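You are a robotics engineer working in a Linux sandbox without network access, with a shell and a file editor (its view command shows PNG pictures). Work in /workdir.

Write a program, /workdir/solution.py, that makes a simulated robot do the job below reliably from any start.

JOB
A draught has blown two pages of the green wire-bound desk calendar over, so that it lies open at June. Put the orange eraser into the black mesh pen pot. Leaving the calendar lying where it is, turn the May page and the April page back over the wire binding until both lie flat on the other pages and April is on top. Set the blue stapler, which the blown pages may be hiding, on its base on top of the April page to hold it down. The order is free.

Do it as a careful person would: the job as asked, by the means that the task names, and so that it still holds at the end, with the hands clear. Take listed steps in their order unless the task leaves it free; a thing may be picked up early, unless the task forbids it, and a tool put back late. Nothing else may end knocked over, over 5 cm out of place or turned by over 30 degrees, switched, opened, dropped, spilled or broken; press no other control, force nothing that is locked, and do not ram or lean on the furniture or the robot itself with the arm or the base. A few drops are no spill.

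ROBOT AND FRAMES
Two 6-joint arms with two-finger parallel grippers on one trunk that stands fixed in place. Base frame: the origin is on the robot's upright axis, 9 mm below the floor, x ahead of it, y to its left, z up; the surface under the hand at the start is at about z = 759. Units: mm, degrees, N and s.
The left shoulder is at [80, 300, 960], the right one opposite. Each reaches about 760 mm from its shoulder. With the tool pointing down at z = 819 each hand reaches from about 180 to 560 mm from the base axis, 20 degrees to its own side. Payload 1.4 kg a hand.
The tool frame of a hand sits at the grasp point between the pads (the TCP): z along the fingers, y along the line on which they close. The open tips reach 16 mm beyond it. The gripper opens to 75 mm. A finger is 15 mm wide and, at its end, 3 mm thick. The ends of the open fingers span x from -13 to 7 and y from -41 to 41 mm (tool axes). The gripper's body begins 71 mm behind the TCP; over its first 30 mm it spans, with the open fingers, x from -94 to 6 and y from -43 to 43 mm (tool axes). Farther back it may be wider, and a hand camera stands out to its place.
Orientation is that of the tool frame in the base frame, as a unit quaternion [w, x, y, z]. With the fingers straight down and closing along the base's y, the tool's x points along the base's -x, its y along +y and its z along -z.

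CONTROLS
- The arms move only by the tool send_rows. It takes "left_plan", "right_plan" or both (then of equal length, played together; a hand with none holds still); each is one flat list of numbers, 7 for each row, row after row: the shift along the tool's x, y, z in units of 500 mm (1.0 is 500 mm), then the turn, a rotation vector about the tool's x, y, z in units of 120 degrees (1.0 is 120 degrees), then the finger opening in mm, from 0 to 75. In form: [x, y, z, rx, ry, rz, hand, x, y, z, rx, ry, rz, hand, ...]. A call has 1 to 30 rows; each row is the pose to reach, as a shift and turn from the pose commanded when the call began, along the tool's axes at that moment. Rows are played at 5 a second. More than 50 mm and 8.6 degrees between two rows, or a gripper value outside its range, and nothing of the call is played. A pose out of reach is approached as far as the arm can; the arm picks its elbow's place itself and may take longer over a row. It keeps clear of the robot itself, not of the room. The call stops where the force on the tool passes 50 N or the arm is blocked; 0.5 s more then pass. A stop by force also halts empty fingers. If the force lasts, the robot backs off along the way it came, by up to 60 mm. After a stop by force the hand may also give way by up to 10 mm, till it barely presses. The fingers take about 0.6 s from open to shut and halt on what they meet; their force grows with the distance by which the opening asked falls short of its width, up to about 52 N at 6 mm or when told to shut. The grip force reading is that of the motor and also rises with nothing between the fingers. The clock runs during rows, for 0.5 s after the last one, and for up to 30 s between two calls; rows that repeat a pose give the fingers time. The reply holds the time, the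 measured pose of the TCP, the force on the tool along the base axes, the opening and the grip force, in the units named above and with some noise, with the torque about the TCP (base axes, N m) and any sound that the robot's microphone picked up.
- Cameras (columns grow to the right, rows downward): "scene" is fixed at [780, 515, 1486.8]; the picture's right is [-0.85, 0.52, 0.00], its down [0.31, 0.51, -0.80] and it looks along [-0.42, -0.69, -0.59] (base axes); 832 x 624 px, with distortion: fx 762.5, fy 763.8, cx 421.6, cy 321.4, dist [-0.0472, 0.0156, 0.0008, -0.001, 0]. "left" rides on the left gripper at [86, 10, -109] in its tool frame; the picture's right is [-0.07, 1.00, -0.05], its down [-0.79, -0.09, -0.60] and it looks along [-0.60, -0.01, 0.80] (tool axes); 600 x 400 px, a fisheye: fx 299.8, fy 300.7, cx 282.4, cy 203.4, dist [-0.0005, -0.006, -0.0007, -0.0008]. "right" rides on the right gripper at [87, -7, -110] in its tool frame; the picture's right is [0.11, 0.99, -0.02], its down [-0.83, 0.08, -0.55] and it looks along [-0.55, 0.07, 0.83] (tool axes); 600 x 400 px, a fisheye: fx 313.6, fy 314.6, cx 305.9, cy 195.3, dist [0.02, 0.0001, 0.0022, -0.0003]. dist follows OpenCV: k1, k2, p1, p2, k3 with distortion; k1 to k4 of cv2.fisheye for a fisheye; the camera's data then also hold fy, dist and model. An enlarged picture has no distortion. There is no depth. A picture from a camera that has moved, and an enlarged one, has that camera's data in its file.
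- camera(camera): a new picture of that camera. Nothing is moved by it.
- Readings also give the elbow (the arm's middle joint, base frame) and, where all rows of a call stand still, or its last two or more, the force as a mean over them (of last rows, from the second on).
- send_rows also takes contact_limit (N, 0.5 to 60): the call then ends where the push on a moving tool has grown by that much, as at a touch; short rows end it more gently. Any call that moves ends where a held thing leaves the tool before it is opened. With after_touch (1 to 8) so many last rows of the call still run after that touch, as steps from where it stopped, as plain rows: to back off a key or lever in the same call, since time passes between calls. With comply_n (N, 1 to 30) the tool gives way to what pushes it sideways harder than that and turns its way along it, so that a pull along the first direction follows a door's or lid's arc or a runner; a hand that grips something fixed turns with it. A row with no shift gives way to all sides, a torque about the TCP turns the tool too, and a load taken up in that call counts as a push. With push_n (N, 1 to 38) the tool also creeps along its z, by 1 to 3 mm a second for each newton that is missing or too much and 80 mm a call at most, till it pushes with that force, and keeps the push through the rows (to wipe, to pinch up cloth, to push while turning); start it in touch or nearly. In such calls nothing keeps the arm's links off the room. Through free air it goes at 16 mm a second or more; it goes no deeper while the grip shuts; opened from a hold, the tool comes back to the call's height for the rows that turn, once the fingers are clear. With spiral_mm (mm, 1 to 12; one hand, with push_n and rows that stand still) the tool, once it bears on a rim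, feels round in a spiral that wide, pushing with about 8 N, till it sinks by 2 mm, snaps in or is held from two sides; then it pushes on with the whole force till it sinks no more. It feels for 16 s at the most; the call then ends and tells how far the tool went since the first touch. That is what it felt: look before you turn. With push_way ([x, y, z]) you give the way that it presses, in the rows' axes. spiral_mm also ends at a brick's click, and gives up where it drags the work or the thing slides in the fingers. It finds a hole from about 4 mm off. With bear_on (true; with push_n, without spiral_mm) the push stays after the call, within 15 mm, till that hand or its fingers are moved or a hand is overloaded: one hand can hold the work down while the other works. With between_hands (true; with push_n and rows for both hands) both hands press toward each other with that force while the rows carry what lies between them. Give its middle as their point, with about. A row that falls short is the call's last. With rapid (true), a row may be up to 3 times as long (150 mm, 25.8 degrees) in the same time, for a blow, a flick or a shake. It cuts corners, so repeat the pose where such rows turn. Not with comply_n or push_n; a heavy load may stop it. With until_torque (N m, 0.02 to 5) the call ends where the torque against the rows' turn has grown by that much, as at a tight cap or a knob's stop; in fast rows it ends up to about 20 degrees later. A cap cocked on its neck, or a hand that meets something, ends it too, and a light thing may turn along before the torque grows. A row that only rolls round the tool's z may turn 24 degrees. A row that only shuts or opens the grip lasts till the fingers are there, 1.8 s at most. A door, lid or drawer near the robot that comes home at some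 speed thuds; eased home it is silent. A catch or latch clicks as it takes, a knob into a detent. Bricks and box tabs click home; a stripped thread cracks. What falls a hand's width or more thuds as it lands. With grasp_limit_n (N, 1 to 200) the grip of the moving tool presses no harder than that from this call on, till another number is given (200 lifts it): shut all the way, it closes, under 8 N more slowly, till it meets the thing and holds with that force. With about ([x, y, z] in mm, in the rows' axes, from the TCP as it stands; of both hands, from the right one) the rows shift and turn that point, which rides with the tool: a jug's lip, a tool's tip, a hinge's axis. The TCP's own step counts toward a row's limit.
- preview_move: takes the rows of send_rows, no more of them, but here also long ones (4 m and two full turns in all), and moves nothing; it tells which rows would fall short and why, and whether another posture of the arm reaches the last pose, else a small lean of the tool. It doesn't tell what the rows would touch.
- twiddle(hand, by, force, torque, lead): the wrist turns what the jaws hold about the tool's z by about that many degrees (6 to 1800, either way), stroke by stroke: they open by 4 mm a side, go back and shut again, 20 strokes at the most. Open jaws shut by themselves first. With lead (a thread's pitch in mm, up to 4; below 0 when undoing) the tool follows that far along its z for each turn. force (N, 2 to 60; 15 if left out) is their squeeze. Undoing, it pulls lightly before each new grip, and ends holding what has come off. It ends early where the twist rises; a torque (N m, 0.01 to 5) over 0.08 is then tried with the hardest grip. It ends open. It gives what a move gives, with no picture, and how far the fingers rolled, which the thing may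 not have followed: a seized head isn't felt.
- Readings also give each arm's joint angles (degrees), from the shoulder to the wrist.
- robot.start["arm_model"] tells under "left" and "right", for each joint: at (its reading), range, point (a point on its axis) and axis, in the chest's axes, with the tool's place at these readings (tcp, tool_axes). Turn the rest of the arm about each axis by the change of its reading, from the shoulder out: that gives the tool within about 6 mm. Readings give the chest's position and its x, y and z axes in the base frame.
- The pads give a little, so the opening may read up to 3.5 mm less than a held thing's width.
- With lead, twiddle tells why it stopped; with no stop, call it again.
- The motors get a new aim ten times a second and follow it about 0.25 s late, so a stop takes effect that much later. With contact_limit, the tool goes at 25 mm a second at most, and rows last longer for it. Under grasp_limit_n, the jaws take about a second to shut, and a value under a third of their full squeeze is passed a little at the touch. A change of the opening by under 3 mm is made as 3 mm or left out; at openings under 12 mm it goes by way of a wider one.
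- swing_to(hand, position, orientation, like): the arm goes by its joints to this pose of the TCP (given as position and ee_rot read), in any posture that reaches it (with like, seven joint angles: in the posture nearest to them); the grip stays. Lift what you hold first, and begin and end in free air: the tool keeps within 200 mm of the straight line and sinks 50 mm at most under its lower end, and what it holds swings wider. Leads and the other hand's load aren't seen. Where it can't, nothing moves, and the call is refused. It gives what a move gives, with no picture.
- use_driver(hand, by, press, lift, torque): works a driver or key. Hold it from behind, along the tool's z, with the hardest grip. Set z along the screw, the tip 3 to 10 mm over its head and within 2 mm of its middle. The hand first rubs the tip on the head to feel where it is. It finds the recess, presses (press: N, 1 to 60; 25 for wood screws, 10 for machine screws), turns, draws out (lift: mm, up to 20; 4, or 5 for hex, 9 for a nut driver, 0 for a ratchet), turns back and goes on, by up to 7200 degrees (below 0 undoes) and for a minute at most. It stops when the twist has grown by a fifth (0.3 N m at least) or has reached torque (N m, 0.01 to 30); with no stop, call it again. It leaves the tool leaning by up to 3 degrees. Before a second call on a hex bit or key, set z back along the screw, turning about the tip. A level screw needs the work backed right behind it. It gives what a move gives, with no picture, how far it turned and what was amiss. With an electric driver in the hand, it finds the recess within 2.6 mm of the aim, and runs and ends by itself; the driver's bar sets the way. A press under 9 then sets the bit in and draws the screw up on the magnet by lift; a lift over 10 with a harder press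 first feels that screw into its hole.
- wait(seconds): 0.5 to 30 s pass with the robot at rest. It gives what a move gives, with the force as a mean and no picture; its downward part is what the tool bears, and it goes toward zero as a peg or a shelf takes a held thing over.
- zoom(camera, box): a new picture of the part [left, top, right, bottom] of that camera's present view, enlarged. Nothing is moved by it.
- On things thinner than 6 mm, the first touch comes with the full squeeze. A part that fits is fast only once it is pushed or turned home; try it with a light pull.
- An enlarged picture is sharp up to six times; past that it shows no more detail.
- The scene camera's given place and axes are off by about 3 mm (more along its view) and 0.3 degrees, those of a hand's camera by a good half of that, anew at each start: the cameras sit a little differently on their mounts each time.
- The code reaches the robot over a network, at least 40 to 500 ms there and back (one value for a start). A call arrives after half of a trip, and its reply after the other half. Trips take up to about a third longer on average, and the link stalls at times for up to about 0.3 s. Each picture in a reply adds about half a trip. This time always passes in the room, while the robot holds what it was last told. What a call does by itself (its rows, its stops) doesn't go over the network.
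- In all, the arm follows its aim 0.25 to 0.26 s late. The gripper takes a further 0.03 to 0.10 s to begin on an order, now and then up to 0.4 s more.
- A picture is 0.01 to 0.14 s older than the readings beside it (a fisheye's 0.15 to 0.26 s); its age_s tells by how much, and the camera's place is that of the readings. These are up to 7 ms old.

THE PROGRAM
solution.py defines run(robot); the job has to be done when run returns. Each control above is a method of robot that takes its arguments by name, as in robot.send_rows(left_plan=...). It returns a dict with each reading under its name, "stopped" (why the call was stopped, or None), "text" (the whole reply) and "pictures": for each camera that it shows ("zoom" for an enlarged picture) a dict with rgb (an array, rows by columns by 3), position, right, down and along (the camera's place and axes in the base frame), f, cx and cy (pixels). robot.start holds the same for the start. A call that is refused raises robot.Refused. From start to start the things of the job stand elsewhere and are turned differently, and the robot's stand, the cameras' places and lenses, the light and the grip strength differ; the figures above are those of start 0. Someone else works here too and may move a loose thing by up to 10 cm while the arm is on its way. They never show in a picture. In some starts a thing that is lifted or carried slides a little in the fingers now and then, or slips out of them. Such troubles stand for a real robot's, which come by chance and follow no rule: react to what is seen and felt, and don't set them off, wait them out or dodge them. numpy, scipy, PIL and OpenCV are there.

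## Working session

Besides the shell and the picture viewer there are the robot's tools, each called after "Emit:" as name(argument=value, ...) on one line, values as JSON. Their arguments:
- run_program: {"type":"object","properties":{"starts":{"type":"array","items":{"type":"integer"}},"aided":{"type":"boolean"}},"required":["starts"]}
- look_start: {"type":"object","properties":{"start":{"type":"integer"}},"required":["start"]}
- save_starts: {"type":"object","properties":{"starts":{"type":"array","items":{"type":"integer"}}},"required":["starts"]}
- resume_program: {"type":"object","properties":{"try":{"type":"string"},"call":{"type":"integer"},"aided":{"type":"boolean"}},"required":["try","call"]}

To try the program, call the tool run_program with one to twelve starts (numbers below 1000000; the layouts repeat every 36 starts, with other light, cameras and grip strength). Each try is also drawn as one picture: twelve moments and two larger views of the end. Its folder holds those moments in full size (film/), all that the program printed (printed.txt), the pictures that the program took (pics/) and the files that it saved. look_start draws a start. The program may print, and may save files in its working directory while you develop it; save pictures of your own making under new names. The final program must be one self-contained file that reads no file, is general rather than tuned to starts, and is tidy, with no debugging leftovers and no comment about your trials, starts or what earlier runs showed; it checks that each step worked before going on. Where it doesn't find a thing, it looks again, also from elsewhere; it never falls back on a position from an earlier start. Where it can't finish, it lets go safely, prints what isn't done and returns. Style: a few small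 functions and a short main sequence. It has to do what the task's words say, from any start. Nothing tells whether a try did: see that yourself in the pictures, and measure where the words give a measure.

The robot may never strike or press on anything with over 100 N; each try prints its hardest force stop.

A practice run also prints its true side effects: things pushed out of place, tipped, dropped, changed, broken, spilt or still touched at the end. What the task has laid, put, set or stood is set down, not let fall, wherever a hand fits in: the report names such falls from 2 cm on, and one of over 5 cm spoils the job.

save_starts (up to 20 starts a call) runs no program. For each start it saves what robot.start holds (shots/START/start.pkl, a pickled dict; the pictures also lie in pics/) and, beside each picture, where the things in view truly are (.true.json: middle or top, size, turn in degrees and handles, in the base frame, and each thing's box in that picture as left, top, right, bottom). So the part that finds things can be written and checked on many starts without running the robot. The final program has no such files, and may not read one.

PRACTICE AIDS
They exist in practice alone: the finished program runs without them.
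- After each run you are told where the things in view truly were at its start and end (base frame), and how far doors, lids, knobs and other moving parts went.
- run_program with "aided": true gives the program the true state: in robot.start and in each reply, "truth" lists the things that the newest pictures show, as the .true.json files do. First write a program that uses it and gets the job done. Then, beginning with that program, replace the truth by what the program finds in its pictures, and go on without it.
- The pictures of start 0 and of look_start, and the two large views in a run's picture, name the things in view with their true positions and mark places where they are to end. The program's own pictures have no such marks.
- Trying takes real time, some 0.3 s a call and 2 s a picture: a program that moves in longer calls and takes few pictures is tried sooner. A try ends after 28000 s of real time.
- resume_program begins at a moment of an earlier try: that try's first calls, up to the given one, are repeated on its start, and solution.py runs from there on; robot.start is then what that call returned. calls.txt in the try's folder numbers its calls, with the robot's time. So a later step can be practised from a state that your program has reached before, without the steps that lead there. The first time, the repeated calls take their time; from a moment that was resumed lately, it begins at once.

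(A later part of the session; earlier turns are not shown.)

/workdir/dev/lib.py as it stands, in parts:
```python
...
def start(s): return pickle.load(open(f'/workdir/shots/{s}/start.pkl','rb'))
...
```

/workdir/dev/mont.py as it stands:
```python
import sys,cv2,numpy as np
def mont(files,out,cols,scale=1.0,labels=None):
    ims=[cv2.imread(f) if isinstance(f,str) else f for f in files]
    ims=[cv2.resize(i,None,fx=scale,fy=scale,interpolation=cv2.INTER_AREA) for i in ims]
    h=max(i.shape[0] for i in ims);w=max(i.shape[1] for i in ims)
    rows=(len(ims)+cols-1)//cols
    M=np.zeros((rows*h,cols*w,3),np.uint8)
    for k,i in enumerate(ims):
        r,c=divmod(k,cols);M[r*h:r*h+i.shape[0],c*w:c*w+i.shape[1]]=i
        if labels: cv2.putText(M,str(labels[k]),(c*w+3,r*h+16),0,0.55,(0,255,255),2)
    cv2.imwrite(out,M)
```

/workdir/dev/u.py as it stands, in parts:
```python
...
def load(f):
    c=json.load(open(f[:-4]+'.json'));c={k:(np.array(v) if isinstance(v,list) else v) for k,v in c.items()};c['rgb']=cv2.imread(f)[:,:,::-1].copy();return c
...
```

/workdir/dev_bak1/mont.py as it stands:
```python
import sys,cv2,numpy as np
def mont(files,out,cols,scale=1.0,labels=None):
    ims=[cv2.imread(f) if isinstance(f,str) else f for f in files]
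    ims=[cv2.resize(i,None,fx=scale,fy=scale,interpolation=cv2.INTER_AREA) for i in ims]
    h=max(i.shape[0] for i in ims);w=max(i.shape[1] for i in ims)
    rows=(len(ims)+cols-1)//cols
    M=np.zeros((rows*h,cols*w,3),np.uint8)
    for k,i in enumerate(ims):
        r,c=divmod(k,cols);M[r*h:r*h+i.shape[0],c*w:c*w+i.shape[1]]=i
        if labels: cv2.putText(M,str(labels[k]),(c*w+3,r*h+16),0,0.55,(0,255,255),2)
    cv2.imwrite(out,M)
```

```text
truly, at the start (base frame, mm): eraser middle [466.0, -5.0, 766.0], turned 7.0 degrees; pen pot middle [445.0, -159.0, 802.0], turned -83.0 degrees; april page middle [352.0, 51.0, 796.0], turned to 144.9 degrees (shut 0.0, open 335.0); may page middle [352.0, 51.0, 796.0], turned to 144.8 degrees (shut 0.0, open 335.0); stapler middle [320.0, 46.0, 768.0], turned -74.0 degrees; desk calendar middle [490.0, 68.0, 755.0], turned 97.0 degrees; sparkling water bottle middle [539.0, 395.0, 857.0], turned 117.0 degrees; lid middle [539.0, 395.0, 961.0], turned 117.0 degrees; hole punch lever middle [639.0, -383.0, 805.0], turned to -0.0 degrees (shut 0.0, open 16.0); june page middle [476.0, 66.0, 760.0], turned to 0.2 degrees (shut 0.0, open 335.0); july page middle [476.0, 66.0, 760.0], turned to 0.2 degrees (shut 0.0, open 335.0); august page middle [476.0, 66.0, 759.0], turned to 0.1 degrees (shut 0.0, open 335.0); september page middle [476.0, 66.0, 759.0], turned to 0.1 degrees (shut 0.0, open 335.0); october page middle [476.0, 66.0, 759.0], turned to 0.1 degrees (shut 0.0, open 335.0); november page middle [476.0, 66.0, 758.0], turned to 0.0 degrees (shut 0.0, open 335.0); december page middle [476.0, 66.0, 758.0], turned to -0.0 degrees (shut 0.0, open 335.0)
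truly, at the end (base frame, mm): eraser middle [447.0, -152.0, 761.0], turned 162.0 degrees; pen pot middle [445.0, -157.0, 802.0], turned -83.0 degrees; april page middle [477.0, 68.0, 760.0], turned to 0.1 degrees (shut 0.0, open 335.0); may page middle [477.0, 68.0, 760.0], turned to 0.1 degrees (shut 0.0, open 335.0); stapler middle [477.0, 72.0, 777.0], turned -93.0 degrees; desk calendar middle [490.0, 70.0, 755.0], turned 97.0 degrees; lid middle [539.0, 395.0, 961.0], turned 117.0 degrees; sparkling water bottle middle [539.0, 395.0, 857.0], turned 117.0 degrees; stapler arm middle [477.0, 70.0, 804.0], turned to -0.0 degrees (shut 0.0, open 9.0); june page middle [477.0, 68.0, 760.0], turned to 0.1 degrees (shut 0.0, open 335.0); july page middle [477.0, 68.0, 760.0], turned to 0.1 degrees (shut 0.0, open 335.0); august page middle [477.0, 68.0, 759.0], turned to 0.1 degrees (shut 0.0, open 335.0); september page middle [477.0, 68.0, 759.0], turned to 0.0 degrees (shut 0.0, open 335.0); october page middle [477.0, 68.0, 759.0], turned to 0.0 degrees (shut 0.0, open 335.0); november page middle [477.0, 68.0, 758.0], turned to 0.0 degrees (shut 0.0, open 335.0); december page middle [477.0, 68.0, 758.0], turned to -0.0 degrees (shut 0.0, open 335.0)
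truly, parts that move: april page turns from 0 (shut) to 335 (open) degrees: 144.9 at the start, 0.1 to 145.3 on the way, 0.1 at the end; may page turns from 0 (shut) to 335 (open) degrees: 144.8 at the start, 0 to 145.2 on the way, 0.1 at the end; hole punch lever turns from 0 (shut) to 16 (open) degrees: -0 at the start, -0 to -0 on the way, -0 at the end; june page turns from 0 (shut) to 335 (open) degrees: 0.2 at the start, 0 to 0.3 on the way, 0.1 at the end; july page turns from 0 (shut) to 335 (open) degrees: 0.2 at the start, 0 to 0.2 on the way, 0.1 at the end; august page turns from 0 (shut) to 335 (open) degrees: 0.1 at the start, 0 to 0.2 on the way, 0.1 at the end; september page turns from 0 (shut) to 335 (open) degrees: 0.1 at the start, 0 to 0.1 on the way, 0 at the end; october page turns from 0 (shut) to 335 (open) degrees: 0.1 at the start, 0 to 0.1 on the way, 0 at the end

start 244: the program ran to its end; ended at 193 s after 102 calls; force stops 0; side effects: none; picture: runs/022_start244/film.png
truly, at the start (base frame, mm): eraser middle [582.0, -76.0, 765.0], turned -7.0 degrees; pen pot middle [525.0, -221.0, 798.0], turned -97.0 degrees; april page middle [482.0, 6.0, 791.0], turned to 149.2 degrees (shut 0.0, open 335.0); may page middle [482.0, 6.0, 791.0], turned to 149.2 degrees (shut 0.0, open 335.0); stapler middle [440.0, -2.0, 766.0], turned -101.0 degrees; desk calendar middle [622.0, -10.0, 755.0], turned 83.0 degrees; glue stick middle [504.0, 259.0, 799.0], turned 83.0 degrees; mug middle [538.0, -417.0, 798.0], turned -84.0 degrees; lid middle [710.0, -332.0, 904.0], turned 116.0 degrees; stapler arm middle [440.0, -3.0, 790.0], turned to -0.0 degrees (shut 0.0, open 9.0); coffee jar middle [710.0, -332.0, 832.0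], turned 116.0 degrees; hole punch lever middle [626.0, -555.0, 804.0], turned to -0.0 degrees (shut 0.0, open 16.0); pen middle [365.0, -645.0, 756.0], turned -17.0 degrees; hole punch middle [636.0, -553.0, 768.0], turned -75.0 degrees; june page middle [608.0, -9.0, 759.0], turned to 0.2 degrees (shut 0.0, open 335.0); july page middle [608.0, -9.0, 759.0], turned to 0.2 degrees (shut 0.0, open 335.0)
truly, at the end (base frame, mm): eraser middle [523.0, -225.0, 760.0], turned 82.0 degrees; pen pot middle [523.0, -222.0, 798.0], turned -96.0 degrees; april page middle [608.0, -9.0, 760.0], turned to 0.2 degrees (shut 0.0, open 335.0); may page middle [608.0, -9.0, 760.0], turned to 0.1 degrees (shut 0.0, open 335.0); stapler middle [605.0, -7.0, 775.0], turned -128.0 degrees; desk calendar middle [622.0, -10.0, 755.0], turned 83.0 degrees; glue stick middle [504.0, 259.0, 799.0], turned 83.0 degrees; mug middle [538.0, -417.0, 798.0], turned -84.0 degrees
truly, parts that move: april page turns from 0 (shut) to 335 (open) degrees: 149.2 at the start, 0.2 to 149.3 on the way, 0.2 at the end; may page turns from 0 (shut) to 335 (open) degrees: 149.2 at the start, 0.1 to 149.3 on the way, 0.1 at the end; stapler arm turns from 0 (shut) to 9 (open) degrees: -0 at the start, -0 to -0 on the way, -0 at the end; hole punch lever turns from 0 (shut) to 16 (open) degrees: -0 at the start, -0 to -0 on the way, -0 at the end; june page turns from 0 (shut) to 335 (open) degrees: 0.2 at the start, 0.1 to 0.3 on the way, 0.1 at the end; july page turns from 0 (shut) to 335 (open) degrees: 0.2 at the start, 0.1 to 0.2 on the way, 0.1 at the end; august page turns from 0 (shut) to 335 (open) degrees: 0.1 at the start, 0.1 to 0.2 on the way, 0.1 at the end; september page turns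 from 0 (shut) to 335 (open) degrees: 0.1 at the start, 0.1 to 0.1 on the way, 0.1 at the end

start 245: the program ran to its end; ended at 161 s after 102 calls; force stops 0; side effects: none; picture: runs/022_start245/film.png
truly, at the start (base frame, mm): eraser middle [592.0, -116.0, 772.0], turned -4.0 degrees; pen pot middle [541.0, -262.0, 804.0], turned -94.0 degrees; april page middle [491.0, -38.0, 800.0], turned to 146.4 degrees (shut 0.0, open 335.0); may page middle [491.0, -38.0, 800.0], turned to 146.3 degrees (shut 0.0, open 335.0); stapler middle [455.0, -43.0, 773.0], turned -82.0 degrees; desk calendar middle [630.0, -49.0, 761.0], turned 86.0 degrees; sparkling water bottle middle [635.0, -415.0, 863.0], turned -37.0 degrees; stapler arm middle [455.0, -45.0, 800.0], turned to -0.0 degrees (shut 0.0, open 9.0); lid middle [635.0, -415.0, 967.0], turned -37.0 degrees; hole punch lever middle [573.0, -524.0, 812.0], turned to -0.0 degrees (shut 0.0, open 16.0); sparkling water bottle middle [694.0, 198.0, 863.0], turned 32.0 degrees; hole punch middle [582.0, -527.0, 775.0], turned -110.0 degrees; lid middle [694.0, 198.0, 967.0], turned 32.0 degrees; june page middle [616.0, -48.0, 766.0], turned to 0.2 degrees (shut 0.0, open 335.0); july page middle [616.0, -48.0, 766.0], turned to 0.2 degrees (shut 0.0, open 335.0); august page middle [616.0, -48.0, 765.0], turned to 0.1 degrees (shut 0.0, open 335.0)
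truly, at the end (base frame, mm): eraser middle [542.0, -263.0, 766.0], turned 109.0 degrees; pen pot middle [538.0, -263.0, 804.0], turned -94.0 degrees; april page middle [619.0, -45.0, 766.0], turned to 0.1 degrees (shut 0.0, open 335.0); may page middle [619.0, -45.0, 766.0], turned to 0.1 degrees (shut 0.0, open 335.0); stapler middle [618.0, -46.0, 783.0], turned -124.0 degrees; desk calendar middle [633.0, -46.0, 761.0], turned 85.0 degrees; lid middle [635.0, -415.0, 967.0], turned -37.0 degrees; sparkling water bottle middle [635.0, -415.0, 863.0], turned -37.0 degrees; lid middle [694.0, 198.0, 967.0], turned 32.0 degrees; hole punch lever middle [573.0, -524.0, 812.0], turned to -0.0 degrees (shut 0.0, open 16.0)
truly, parts that move: april page turns from 0 (shut) to 335 (open) degrees: 146.4 at the start, 0.1 to 146.4 on the way, 0.1 at the end; may page turns from 0 (shut) to 335 (open) degrees: 146.3 at the start, 0.1 to 146.4 on the way, 0.1 at the end; stapler arm turns from 0 (shut) to 9 (open) degrees: -0 at the start, -0 to -0 on the way, -0 at the end; hole punch lever turns from 0 (shut) to 16 (open) degrees: -0 at the start, -0 to -0 on the way, -0 at the end; june page turns from 0 (shut) to 335 (open) degrees: 0.2 at the start, 0.1 to 0.3 on the way, 0.1 at the end; july page turns from 0 (shut) to 335 (open) degrees: 0.2 at the start, 0.1 to 0.2 on the way, 0.1 at the end; august page turns from 0 (shut) to 335 (open) degrees: 0.1 at the start, 0.1 to 0.2 on the way, 0.1 at the end; september page turns from 0 (shut) to 335 (open) degrees: 0.1 at the start, 0 to 0.1 on the way, 0 at the end

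start 246: the program ran to its end; ended at 165 s after 102 calls; force stops 0; side effects: none; picture: runs/022_start246/film.png
truly, at the start (base frame, mm): eraser middle [548.0, 4.0, 758.0], turned 3.0 degrees; pen pot middle [517.0, -148.0, 795.0], turned -87.0 degrees; april page middle [434.0, 67.0, 780.0], turned to 152.0 degrees (shut 0.0, open 335.0); may page middle [434.0, 67.0, 780.0], turned to 152.0 degrees (shut 0.0, open 335.0); stapler middle [393.0, 51.0, 758.0], turned -78.0 degrees; desk calendar middle [576.0, 76.0, 747.0], turned 93.0 degrees; stapler arm middle [393.0, 49.0, 782.0], turned to -0.0 degrees (shut 0.0, open 9.0); hole punch lever middle [656.0, -366.0, 797.0], turned to -0.0 degrees (shut 0.0, open 16.0); june page middle [563.0, 75.0, 751.0], turned to 0.2 degrees (shut 0.0, open 335.0); july page middle [563.0, 75.0, 751.0], turned to 0.2 degrees (shut 0.0, open 335.0); august page middle [563.0, 75.0, 751.0], turned to 0.1 degrees (shut 0.0, open 335.0); september page middle [563.0, 75.0, 750.0], turned to 0.1 degrees (shut 0.0, open 335.0); october page middle [563.0, 75.0, 750.0], turned to 0.1 degrees (shut 0.0, open 335.0); november page middle [563.0, 75.0, 750.0], turned to 0.0 degrees (shut 0.0, open 335.0); hole punch middle [666.0, -364.0, 760.0], turned -79.0 degrees; december page middle [563.0, 75.0, 749.0], turned to -0.0 degrees (shut 0.0, open 335.0)
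truly, at the end (base frame, mm): eraser middle [498.0, -161.0, 780.0], turned 67.0 degrees; pen pot middle [517.0, -148.0, 795.0], turned -86.0 degrees; april page middle [563.0, 74.0, 752.0], turned to 0.1 degrees (shut 0.0, open 335.0); may page middle [563.0, 74.0, 752.0], turned to 0.1 degrees (shut 0.0, open 335.0); stapler middle [564.0, 95.0, 767.0], turned -116.0 degrees; desk calendar middle [577.0, 75.0, 747.0], turned 94.0 degrees; stapler arm middle [564.0, 94.0, 791.0], turned to -0.0 degrees (shut 0.0, open 9.0); pen middle [433.0, -594.0, 747.0], turned -7.0 degrees; lid middle [706.0, 349.0, 952.0], turned 43.0 degrees
truly, parts that move: april page turns from 0 (shut) to 335 (open) degrees: 152 at the start, 0.1 to 152.2 on the way, 0.1 at the end; may page turns from 0 (shut) to 335 (open) degrees: 152 at the start, 0.1 to 152.1 on the way, 0.1 at the end; stapler arm turns from 0 (shut) to 9 (open) degrees: -0 at the start, -0 to -0 on the way, -0 at the end; hole punch lever turns from 0 (shut) to 16 (open) degrees: -0 at the start, -0 to -0 on the way, -0 at the end; june page turns from 0 (shut) to 335 (open) degrees: 0.2 at the start, 0.1 to 0.3 on the way, 0.1 at the end; july page turns from 0 (shut) to 335 (open) degrees: 0.2 at the start, 0 to 0.2 on the way, 0.1 at the end; august page turns from 0 (shut) to 335 (open) degrees: 0.1 at the start, 0 to 0.2 on the way, 0.1 at the end; september page turns from 0 (shut) to 335 (open) degrees: 0.1 at the start, 0 to 0.1 on the way, 0.1 at the end

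start 247: the program ran to its end; ended at 203 s after 102 calls; force stops 0; side effects: none; picture: runs/022_start247/film.png
truly, at the start (base frame, mm): eraser middle [492.0, -9.0, 767.0], turned 6.0 degrees; pen pot middle [467.0, -162.0, 803.0], turned -84.0 degrees; april page middle [378.0, 50.0, 794.0], turned to 146.6 degrees (shut 0.0, open 335.0); may page middle [378.0, 50.0, 795.0], turned to 146.5 degrees (shut 0.0, open 335.0); stapler middle [340.0, 36.0, 767.0], turned -95.0 degrees; desk calendar middle [517.0, 64.0, 756.0], turned 96.0 degrees; lid middle [622.0, 326.0, 905.0], turned -71.0 degrees; coffee jar middle [622.0, 326.0, 833.0], turned -71.0 degrees; hole punch lever middle [610.0, -368.0, 805.0], turned to -0.0 degrees (shut 0.0, open 16.0); hole punch middle [614.0, -359.0, 769.0], turned -27.0 degrees; stapler arm middle [340.0, 35.0, 791.0], turned to -0.0 degrees (shut 0.0, open 9.0); june page middle [504.0, 62.0, 760.0], turned to 0.2 degrees (shut 0.0, open 335.0); july page middle [504.0, 62.0, 760.0], turned to 0.2 degrees (shut 0.0, open 335.0); august page middle [504.0, 62.0, 760.0], turned to 0.1 degrees (shut 0.0, open 335.0); september page middle [504.0, 62.0, 759.0], turned to 0.1 degrees (shut 0.0, open 335.0); october page middle [504.0, 62.0, 759.0], turned to 0.1 degrees (shut 0.0, open 335.0)
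truly, at the end (base frame, mm): eraser middle [471.0, -158.0, 767.0], turned -179.0 degrees; pen pot middle [469.0, -162.0, 804.0], turned -84.0 degrees; april page middle [504.0, 63.0, 761.0], turned to 0.1 degrees (shut 0.0, open 335.0); may page middle [504.0, 63.0, 760.0], turned to 0.1 degrees (shut 0.0, open 335.0); stapler middle [506.0, 63.0, 776.0], turned -95.0 degrees; desk calendar middle [517.0, 64.0, 755.0], turned 96.0 degrees; lid middle [622.0, 326.0, 905.0], turned -71.0 degrees; stapler arm middle [506.0, 62.0, 800.0], turned to -0.0 degrees (shut 0.0, open 9.0); coffee jar middle [622.0, 326.0, 833.0], turned -71.0 degrees; hole punch lever middle [610.0, -368.0, 805.0], turned to -0.0 degrees (shut 0.0, open 16.0); june page middle [504.0, 63.0, 760.0], turned to 0.1 degrees (shut 0.0, open 335.0); july page middle [504.0, 63.0, 760.0], turned to 0.1 degrees (shut 0.0, open 335.0); august page middle [504.0, 63.0, 760.0], turned to 0.1 degrees (shut 0.0, open 335.0); september page middle [504.0, 63.0, 759.0], turned to 0.1 degrees (shut 0.0, open 335.0); october page middle [504.0, 63.0, 759.0], turned to 0.0 degrees (shut 0.0, open 335.0); november page middle [504.0, 63.0, 759.0], turned to 0.0 degrees (shut 0.0, open 335.0)
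truly, parts that move: april page turns from 0 (shut) to 335 (open) degrees: 146.6 at the start, 0 to 146.7 on the way, 0.1 at the end; may page turns from 0 (shut) to 335 (open) degrees: 146.5 at the start, 0 to 146.7 on the way, 0.1 at the end; hole punch lever turns from 0 (shut) to 16 (open) degrees: -0 at the start, -0 to -0 on the way, -0 at the end; stapler arm turns from 0 (shut) to 9 (open) degrees: -0 at the start, -0 to -0 on the way, -0 at the end; june page turns from 0 (shut) to 335 (open) degrees: 0.2 at the start, 0 to 0.3 on the way, 0.1 at the end; july page turns from 0 (shut) to 335 (open) degrees: 0.2 at the start, 0 to 0.2 on the way, 0.1 at the end; august page turns from 0 (shut) to 335 (open) degrees: 0.1 at the start, 0 to 0.2 on the way, 0.1 at the end; september page turns from 0 (shut) to 335 (open) degrees: 0.1 at the start, 0 to 0.1 on the way, 0.1 at the end

start 248: the program ran to its end; ended at 181 s after 111 calls; force stops 0; side effects: none; picture: runs/022_start248/film.png
truly, at the start (base frame, mm): eraser middle [595.0, -5.0, 757.0], turned 3.0 degrees; pen pot middle [562.0, -157.0, 793.0], turned -87.0 degrees; april page middle [480.0, 60.0, 778.0], turned to 153.1 degrees (shut 0.0, open 335.0); may page middle [480.0, 60.0, 778.0], turned to 153.1 degrees (shut 0.0, open 335.0); stapler middle [427.0, 55.0, 757.0], turned -85.0 degrees; desk calendar middle [624.0, 67.0, 745.0], turned 93.0 degrees; mug middle [552.0, -391.0, 788.0], turned 97.0 degrees; stapler arm middle [427.0, 54.0, 783.0], turned to -0.0 degrees (shut 0.0, open 9.0); pen middle [474.0, -602.0, 746.0], turned -7.0 degrees; hole punch lever middle [710.0, -406.0, 797.0], turned to -0.0 degrees (shut 0.0, open 16.0); hole punch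 middle [720.0, -403.0, 759.0], turned -74.0 degrees; lid middle [558.0, 313.0, 951.0], turned 4.0 degrees; pen middle [436.0, -648.0, 746.0], turned 8.0 degrees; sparkling water bottle middle [558.0, 313.0, 847.0], turned 4.0 degrees; june page middle [610.0, 66.0, 750.0], turned to 0.2 degrees (shut 0.0, open 335.0)
truly, at the end (base frame, mm): eraser middle [562.0, -160.0, 751.0], turned 4.0 degrees; pen pot middle [562.0, -157.0, 793.0], turned -87.0 degrees; april page middle [610.0, 66.0, 750.0], turned to 0.1 degrees (shut 0.0, open 335.0); stapler middle [611.0, 56.0, 767.0], turned -58.0 degrees; desk calendar middle [624.0, 66.0, 745.0], turned 93.0 degrees; lid middle [558.0, 313.0, 951.0], turned 4.0 degrees; sparkling water bottle middle [558.0, 313.0, 847.0], turned 4.0 degrees; mug middle [552.0, -391.0, 788.0], turned 97.0 degrees
truly, parts that move: april page turns from 0 (shut) to 335 (open) degrees: 153.1 at the start, 0.1 to 153.1 on the way, 0.1 at the end; may page turns from 0 (shut) to 335 (open) degrees: 153.1 at the start, 0.1 to 153.1 on the way, 0.1 at the end; stapler arm turns from 0 (shut) to 9 (open) degrees: -0 at the start, -0 to -0 on the way, -0 at the end; hole punch lever turns from 0 (shut) to 16 (open) degrees: -0 at the start, -0 to -0 on the way, -0 at the end; june page turns from 0 (shut) to 335 (open) degrees: 0.2 at the start, 0.1 to 0.3 on the way, 0.1 at the end; calendar stand turns from 0 (shut) to 24 (open) degrees: -0 at the start, -0 to -0 on the way, -0 at the end; cable flap turns from 0 (shut) to 105 (open) degrees: 92.7 at the start, 92.7 to 92.7 on the way, 92.7 at the end; july page turns from 0 (shut) to 335 (open) degrees: 0.2 at the start, 0.1 to 0.2 on the way, 0.1 at the end

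start 249: the program ran to its end; ended at 173 s after 102 calls; force stops 0; side effects: none; picture: runs/022_start249/film.png
truly, at the start (base frame, mm): eraser middle [494.0, -53.0, 769.0], turned 2.0 degrees; pen pot middle [461.0, -204.0, 804.0], turned -88.0 degrees; april page middle [382.0, 13.0, 793.0], turned to 150.3 degrees (shut 0.0, open 335.0); may page middle [382.0, 13.0, 793.0], turned to 150.2 degrees (shut 0.0, open 335.0); stapler middle [348.0, 23.0, 768.0], turned -69.0 degrees; desk calendar middle [524.0, 19.0, 757.0], turned 92.0 degrees; hole punch lever middle [623.0, -436.0, 808.0], turned to -0.0 degrees (shut 0.0, open 16.0); stapler arm middle [349.0, 21.0, 791.0], turned to -0.0 degrees (shut 0.0, open 9.0); hole punch middle [630.0, -443.0, 771.0], turned -135.0 degrees; june page middle [510.0, 18.0, 762.0], turned to 0.2 degrees (shut 0.0, open 335.0); july page middle [510.0, 18.0, 762.0], turned to 0.2 degrees (shut 0.0, open 335.0); august page middle [510.0, 18.0, 762.0], turned to 0.1 degrees (shut 0.0, open 335.0); september page middle [510.0, 18.0, 761.0], turned to 0.1 degrees (shut 0.0, open 335.0); october page middle [510.0, 18.0, 761.0], turned to 0.1 degrees (shut 0.0, open 335.0); november page middle [510.0, 18.0, 760.0], turned to 0.0 degrees (shut 0.0, open 335.0); december page middle [510.0, 18.0, 760.0], turned to -0.0 degrees (shut 0.0, open 335.0)
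truly, at the end (base frame, mm): eraser middle [464.0, -204.0, 763.0], turned 24.0 degrees; pen pot middle [461.0, -204.0, 804.0], turned -87.0 degrees; april page middle [511.0, 19.0, 762.0], turned to 0.1 degrees (shut 0.0, open 335.0); may page middle [511.0, 19.0, 762.0], turned to 0.1 degrees (shut 0.0, open 335.0); stapler middle [512.0, 20.0, 777.0], turned -88.0 degrees; desk calendar middle [524.0, 19.0, 757.0], turned 93.0 degrees; stapler arm middle [513.0, 19.0, 801.0], turned to -0.0 degrees (shut 0.0, open 9.0); hole punch lever middle [623.0, -436.0, 808.0], turned to -0.0 degrees (shut 0.0, open 16.0); june page middle [511.0, 19.0, 762.0], turned to 0.1 degrees (shut 0.0, open 335.0); july page middle [511.0, 19.0, 762.0], turned to 0.1 degrees (shut 0.0, open 335.0); august page middle [511.0, 19.0, 761.0], turned to 0.1 degrees (shut 0.0, open 335.0); september page middle [511.0, 19.0, 761.0], turned to 0.1 degrees (shut 0.0, open 335.0); october page middle [511.0, 19.0, 761.0], turned to 0.0 degrees (shut 0.0, open 335.0); november page middle [511.0, 19.0, 760.0], turned to 0.0 degrees (shut 0.0, open 335.0); december page middle [511.0, 19.0, 760.0], turned to -0.0 degrees (shut 0.0, open 335.0); january page middle [510.0, 19.0, 755.0], turned to 360.0 degrees (shut 0.0, open 335.0)
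truly, parts that move: april page turns from 0 (shut) to 335 (open) degrees: 150.3 at the start, 0 to 150.5 on the way, 0.1 at the end; may page turns from 0 (shut) to 335 (open) degrees: 150.2 at the start, 0 to 150.5 on the way, 0.1 at the end; hole punch lever turns from 0 (shut) to 16 (open) degrees: -0 at the start, -0 to -0 on the way, -0 at the end; stapler arm turns from 0 (shut) to 9 (open) degrees: -0 at the start, -0 to -0 on the way, -0 at the end; june page turns from 0 (shut) to 335 (open) degrees: 0.2 at the start, 0 to 0.3 on the way, 0.1 at the end; july page turns from 0 (shut) to 335 (open) degrees: 0.2 at the start, 0 to 0.2 on the way, 0.1 at the end; august page turns from 0 (shut) to 335 (open) degrees: 0.1 at the start, 0 to 0.2 on the way, 0.1 at the end; september page turns from 0 (shut) to 335 (open) degrees: 0.1 at the start, 0 to 0.1 on the way, 0.1 at the end

start 250: the program ran to its end; ended at 184 s after 116 calls; force stops 0; side effects: none; picture: runs/022_start250/film.png
truly, at the start (base frame, mm): eraser middle [609.0, 30.0, 772.0], turned 6.0 degrees; pen pot middle [585.0, -123.0, 808.0], turned -84.0 degrees; april page middle [492.0, 88.0, 794.0], turned to 151.7 degrees (shut 0.0, open 335.0); may page middle [492.0, 88.0, 794.0], turned to 151.7 degrees (shut 0.0, open 335.0); stapler middle [451.0, 70.0, 771.0], turned -80.0 degrees; desk calendar middle [634.0, 103.0, 760.0], turned 96.0 degrees; stapler arm middle [451.0, 68.0, 795.0], turned to -0.0 degrees (shut 0.0, open 9.0); hole punch lever middle [664.0, -341.0, 811.0], turned to -0.0 degrees (shut 0.0, open 16.0); hole punch middle [673.0, -345.0, 774.0], turned -114.0 degrees; june page middle [620.0, 102.0, 765.0], turned to 0.2 degrees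 (shut 0.0, open 335.0); july page middle [620.0, 102.0, 765.0], turned to 0.2 degrees (shut 0.0, open 335.0); pen middle [521.0, -572.0, 760.0], turned -4.0 degrees; calendar stand middle [637.0, 103.0, 759.0], turned to -0.0 degrees (shut 0.0, open 24.0); pen middle [485.0, -621.0, 760.0], turned 11.0 degrees; sticky notes middle [682.0, -573.0, 761.0], turned -125.0 degrees; highlighter middle [481.0, -717.0, 765.0], turned 6.0 degrees
truly, at the end (base frame, mm): eraser middle [583.0, -119.0, 766.0], turned 40.0 degrees; pen pot middle [586.0, -123.0, 808.0], turned -85.0 degrees; april page middle [621.0, 101.0, 765.0], turned to 0.1 degrees (shut 0.0, open 335.0); stapler middle [617.0, 101.0, 781.0], turned -55.0 degrees; desk calendar middle [634.0, 103.0, 760.0], turned 96.0 degrees; stapler arm middle [618.0, 100.0, 805.0], turned to -0.0 degrees (shut 0.0, open 9.0)
truly, parts that move: april page turns from 0 (shut) to 335 (open) degrees: 151.7 at the start, 0.1 to 151.8 on the way, 0.1 at the end; may page turns from 0 (shut) to 335 (open) degrees: 151.7 at the start, 0.1 to 151.7 on the way, 0.1 at the end; stapler arm turns from 0 (shut) to 9 (open) degrees: -0 at the start, -0 to 0.1 on the way, -0 at the end; hole punch lever turns from 0 (shut) to 16 (open) degrees: -0 at the start, -0 to -0 on the way, -0 at the end; june page turns from 0 (shut) to 335 (open) degrees: 0.2 at the start, 0.1 to 0.3 on the way, 0.1 at the end; july page turns from 0 (shut) to 335 (open) degrees: 0.2 at the start, 0.1 to 0.2 on the way, 0.1 at the end; calendar stand turns from 0 (shut) to 24 (open) degrees: -0 at the start, -0 to -0 on the way, -0 at the end; cable flap turns from 0 (shut) to 105 (open) degrees: 72.3 at the start, 72.3 to 72.3 on the way, 72.3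 at the end

start 251: the program ran to its end; ended at 152 s after 100 calls; force stops 0; side effects: none; picture: runs/022_start251/film.png
truly, at the start (base frame, mm): eraser middle [516.0, -103.0, 774.0], turned -6.0 degrees; pen pot middle [460.0, -247.0, 805.0], turned -96.0 degrees; april page middle [417.0, -21.0, 801.0], turned to 147.7 degrees (shut 0.0, open 335.0); may page middle [417.0, -21.0, 801.0], turned to 147.6 degrees (shut 0.0, open 335.0); stapler middle [385.0, -15.0, 775.0], turned -81.0 degrees; desk calendar middle [556.0, -37.0, 763.0], turned 84.0 degrees; hole punch lever middle [513.0, -498.0, 815.0], turned to -0.0 degrees (shut 0.0, open 16.0); hole punch middle [521.0, -505.0, 777.0], turned -132.0 degrees; stapler arm middle [386.0, -16.0, 799.0], turned to -0.0 degrees (shut 0.0, open 9.0); june page middle [543.0, -35.0, 768.0], turned to 0.2 degrees (shut 0.0, open 335.0); july page middle [543.0, -35.0, 768.0], turned to 0.2 degrees (shut 0.0, open 335.0); august page middle [543.0, -35.0, 767.0], turned to 0.1 degrees (shut 0.0, open 335.0); september page middle [543.0, -35.0, 767.0], turned to 0.1 degrees (shut 0.0, open 335.0); october page middle [543.0, -35.0, 767.0], turned to 0.1 degrees (shut 0.0, open 335.0); november page middle [543.0, -35.0, 766.0], turned to 0.0 degrees (shut 0.0, open 335.0); december page middle [543.0, -35.0, 766.0], turned to -0.0 degrees (shut 0.0, open 335.0)
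truly, at the end (base frame, mm): eraser middle [458.0, -249.0, 768.0], turned 126.0 degrees; pen pot middle [461.0, -247.0, 805.0], turned -96.0 degrees; april page middle [544.0, -34.0, 768.0], turned to 0.1 degrees (shut 0.0, open 335.0); may page middle [544.0, -34.0, 768.0], turned to 0.1 degrees (shut 0.0, open 335.0); stapler middle [545.0, -33.0, 784.0], turned -97.0 degrees; desk calendar middle [557.0, -36.0, 763.0], turned 84.0 degrees; hole punch lever middle [513.0, -498.0, 815.0], turned to -0.0 degrees (shut 0.0, open 16.0); stapler arm middle [545.0, -35.0, 809.0], turned to -0.0 degrees (shut 0.0, open 9.0); hole punch middle [521.0, -505.0, 777.0], turned -132.0 degrees; june page middle [543.0, -34.0, 768.0], turned to 0.1 degrees (shut 0.0, open 335.0); july page middle [543.0, -34.0, 768.0], turned to 0.1 degrees (shut 0.0, open 335.0); august page middle [543.0, -34.0, 767.0], turned to 0.1 degrees (shut 0.0, open 335.0); september page middle [543.0, -34.0, 767.0], turned to 0.0 degrees (shut 0.0, open 335.0); october page middle [543.0, -34.0, 767.0], turned to 0.0 degrees (shut 0.0, open 335.0); november page middle [543.0, -34.0, 766.0], turned to 0.0 degrees (shut 0.0, open 335.0); december page middle [543.0, -34.0, 766.0], turned to -0.0 degrees (shut 0.0, open 335.0)
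truly, parts that move: april page turns from 0 (shut) to 335 (open) degrees: 147.7 at the start, 0 to 148.1 on the way, 0.1 at the end; may page turns from 0 (shut) to 335 (open) degrees: 147.6 at the start, 0 to 148.1 on the way, 0.1 at the end; hole punch lever turns from 0 (shut) to 16 (open) degrees: -0 at the start, -0 to -0 on the way, -0 at the end; stapler arm turns from 0 (shut) to 9 (open) degrees: -0 at the start, -0 to -0 on the way, -0 at the end; june page turns from 0 (shut) to 335 (open) degrees: 0.2 at the start, 0 to 0.3 on the way, 0.1 at the end; july page turns from 0 (shut) to 335 (open) degrees: 0.2 at the start, 0 to 0.2 on the way, 0.1 at the end; august page turns from 0 (shut) to 335 (open) degrees: 0.1 at the start, 0 to 0.2 on the way, 0.1 at the end; september page turns from 0 (shut) to 335 (open) degrees: 0.1 at the start, 0 to 0.1 on the way, 0 at the end
```

View /workdir/runs/022_start241/film.png

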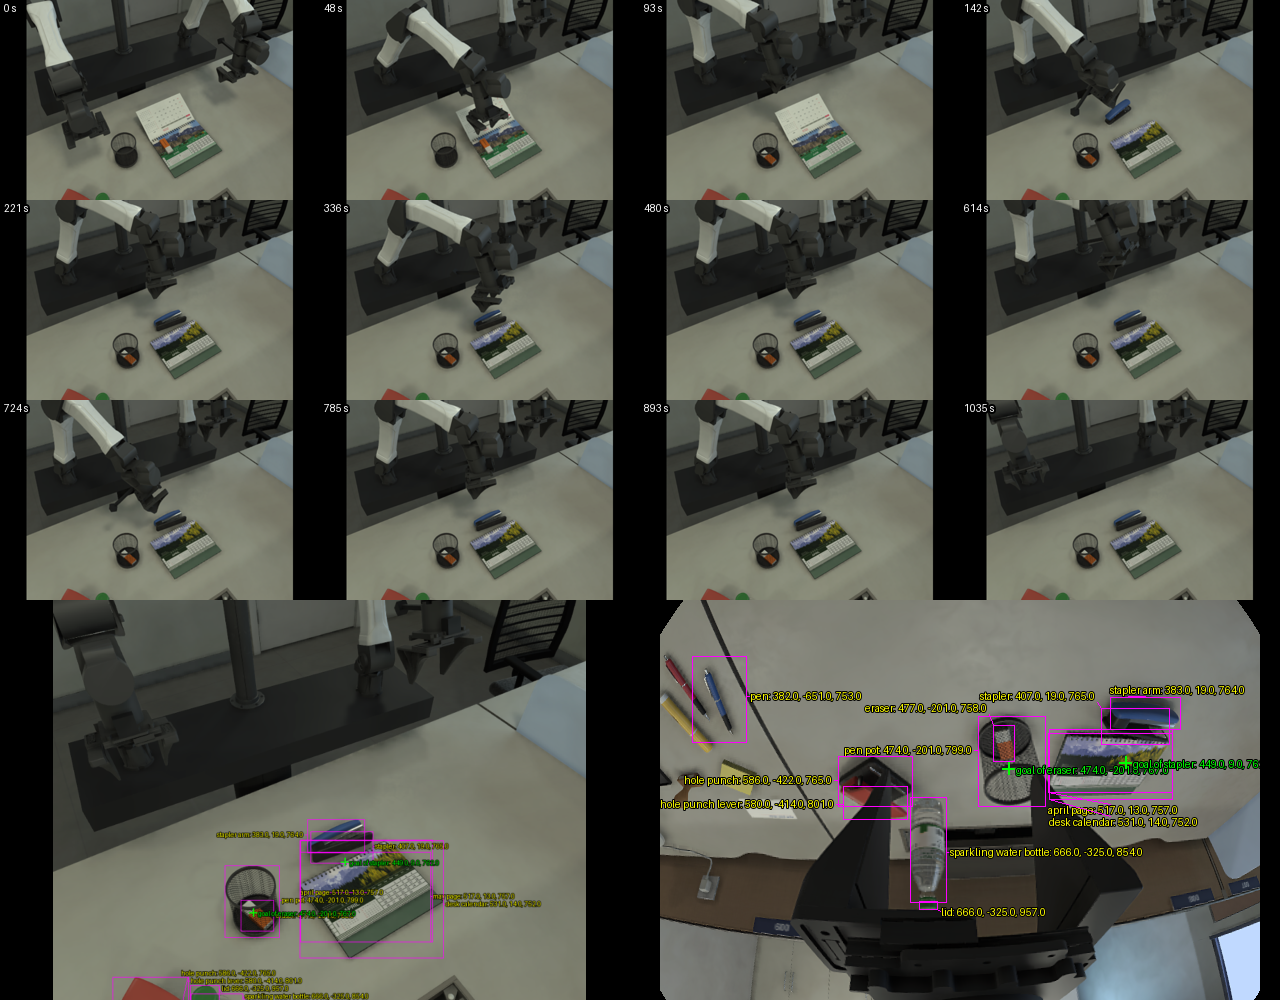

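```bash
cd /workdir/dev && sh lg.sh 022_start241 "cal \|rank" | sed -n '/turn_pages/,$p' | head -40; cat lg.sh; cat pic.py; sed -n 80,100p ../runs/022_start241/calls.txt | cut -c1-200
```

```text
turn_pages ====== done
stapler scene None
view #72 right [-123 -28 173] yaw45 lean15 q[44 22 85 63 90 -3]
calendar April [2.8 3.7 -2.2] [0.5 0.2 0.8] 0.70
stapler hand [-109 -6 -6] y102 [141 36 53] 0.94
on_page False
grip (75,) -> 74.9 at [-126 -29 175] yaw44 lean15
view #77 right [-97 -62 113] yaw-258 lean35 q[29 24 100 52 57 -74]
stapler hand [-108 -9 -6] y102 [141 36 53] 0.95
settle [-111 2 16] yaw-258 lean35 err [1.8 0.9 1.7] trim [-1.9 0.5 -4 ]
view #83 right [-109 3 17] yaw-257 lean36 q[37 37 105 28 58 -64]
between_fingers True
grip (0, 200) -> 32.9 at [-109 3 17] yaw-258 lean35
grip (0, 200) -> 32.9 at [-109 3 17] yaw-258 lean35
settle [-111 2 49] yaw-258 lean35 err [-0.9 -0.8 -0.9] trim [4.3 5.1 12 ]
 > 89 stopped in row 12 (right hand): the held thing left the tool; the commanded pose is now the measured one
!! STUCK in set_stapler the right arm stopped: stopped in row 12 (right hand): the held thing left the tool; the commanded pose is now the measured one
let_go ====== done
stapler scene None
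view #95 right [-114 -32 172] yaw60 lean15 q[42 24 83 64 85 -20]
calendar April [1.2 -1.4 -0.3] [0.1 0.3 0.5] 0.72
stapler hand None
view #99 right [-118 -120 176] yaw30 lean10 q[32 17 92 67 90 -2]
stapler hand [-71 -4 -6] y-98 [136 34 51] 0.71
view #103 right [-99 -36 167] yaw44 lean15 q[41 26 81 63 89 -7]
calendar April [0.8 1.5 -1 ] [0.3 0.1 0.5] 0.72
stapler hand None
view #107 right [-36 -26 173] yaw30 lean20 q[37 35 67 64 92 3]
calendar April [2.5 -0 0.4] [0.5 0 0.3] 0.73
stapler hand None
view #111 right [-223 -17 175] yaw45 lean10 q[56 15 95 66 92 7]
calendar April [1.3 -1.4 0.3] [0.2 0 0.5] 0.68
stapler hand [-80 6 -6] y-97 [136 34 51] 0.83
view #115 right [-117 -16 166] yaw30 lean15 q[45 26 81 63 93 10]
stapler hand [-74 6 -6] y-97 [133 34 50] 0.72
on_page False
grip (75,) -> 74.5 at [-115 -15 165] yaw30 lean15
view #120 right [-82 -51 104] yaw82 lean34 q[30 22 106 37 63 -51]
calendar April [2 -1.4 -2.8] [0.2 0.9 0.3] 0.67
stapler hand None
sed 's/  */ /g; s/\[ /[[/g; s/\[\[/[/g; s/\. / /g; s/\.\]/]/g; s/fit_calendar/ cal/; s/find_//' /workdir/runs/$1*/log.txt | grep -v "${2:-zzzz}"
import glob,sys,re
from mont import *
def pics(run):
    d=glob.glob(f'/workdir/runs/{run}*')[0]
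    n=[int(x) for x in re.findall(r'view #(\d+)',open(d+'/log.txt').read())]
    f=[x for x in sorted(glob.glob(d+'/pics/*.png')) if '/000_' not in x and 'scene' not in x]
    return dict(zip(n,f))
if __name__=='__main__':
    F=[];L=[]
    for a in sys.argv[2:]:
        r,ns=a.split(':')
        for n in ns.split(','):F.append((255*(cv2.imread(pics(r)[int(n)])/255.)**0.7).astype('uint8'));L.append(r+' #'+n)
    mont(F,'m1.png',int(sys.argv[1]),1,L)
80 147.4 s send_rows
81 148.5 s send_rows
82 149.8 s wait
83 150.2 s camera
84 151.8 s send_rows
85 152.8 s send_rows
86 154.5 s send_rows
87 155.5 s send_rows
88 156.6 s send_rows
89 160.5 s send_rows
90 162.4 s send_rows
91 162.7 s camera
92 163.6 s preview_move
93 167.2 s send_rows
94 168.6 s wait
95 168.9 s camera
96 171.2 s preview_move
97 174.1 s send_rows
98 175.5 s wait
99 175.8 s camera
100 176.6 s preview_move
```

```bash
cd /workdir/dev && cp -r /workdir/dev /workdir/dev_bak2 && python3 pic.py 2 022_start241:72,77,95,111,115,120 && cat lib.py | head -60; cat ed.py; python3 - <<'E'
import pickle
s=pickle.load(open('/workdir/shots/0/start.pkl','rb'))
print(s['arm_model']['right']['range'])
E
```

```text
import glob,pickle,json,sys,time
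exec(''.join(open(f).read() for f in sorted(glob.glob('/workdir/dev/p[0-9]_*.py'))))
import u,summ
from u import load,calT,mount,mont
np.set_printoptions(precision=2,suppress=True,linewidth=200)
def start(s): return pickle.load(open(f'/workdir/shots/{s}/start.pkl','rb'))
def thing(s,n): return next((t for t in summ.things(s) if t['name']==n),None)
def untone(t):
    L,g,b=np.moveaxis(t,-1,0);G=L+2*g/3;m=L-g/3
    return np.uint8(np.clip(170*np.exp(np.stack([m+b/2,G,m-b/2],-1))-6,0,255))
def ed(f,*pairs):
    s=open(f).read()
    for a,b in zip(pairs[::2],pairs[1::2]):
        if isinstance(a,tuple):
            i=s.index(a[0]);j=s.index(a[1],i);s=s[:i]+b+s[j:]
        else:
            assert a in s,a
            s=s.replace(a,b)
    open(f,'w').write(s)
[[-148.0, 173.0], [-88.0, 118.0], [0.0, 0.0], [2.0, 175.0], [-88.0, 88.0], [2.0, 178.0], [-118.0, 118.0]]
```

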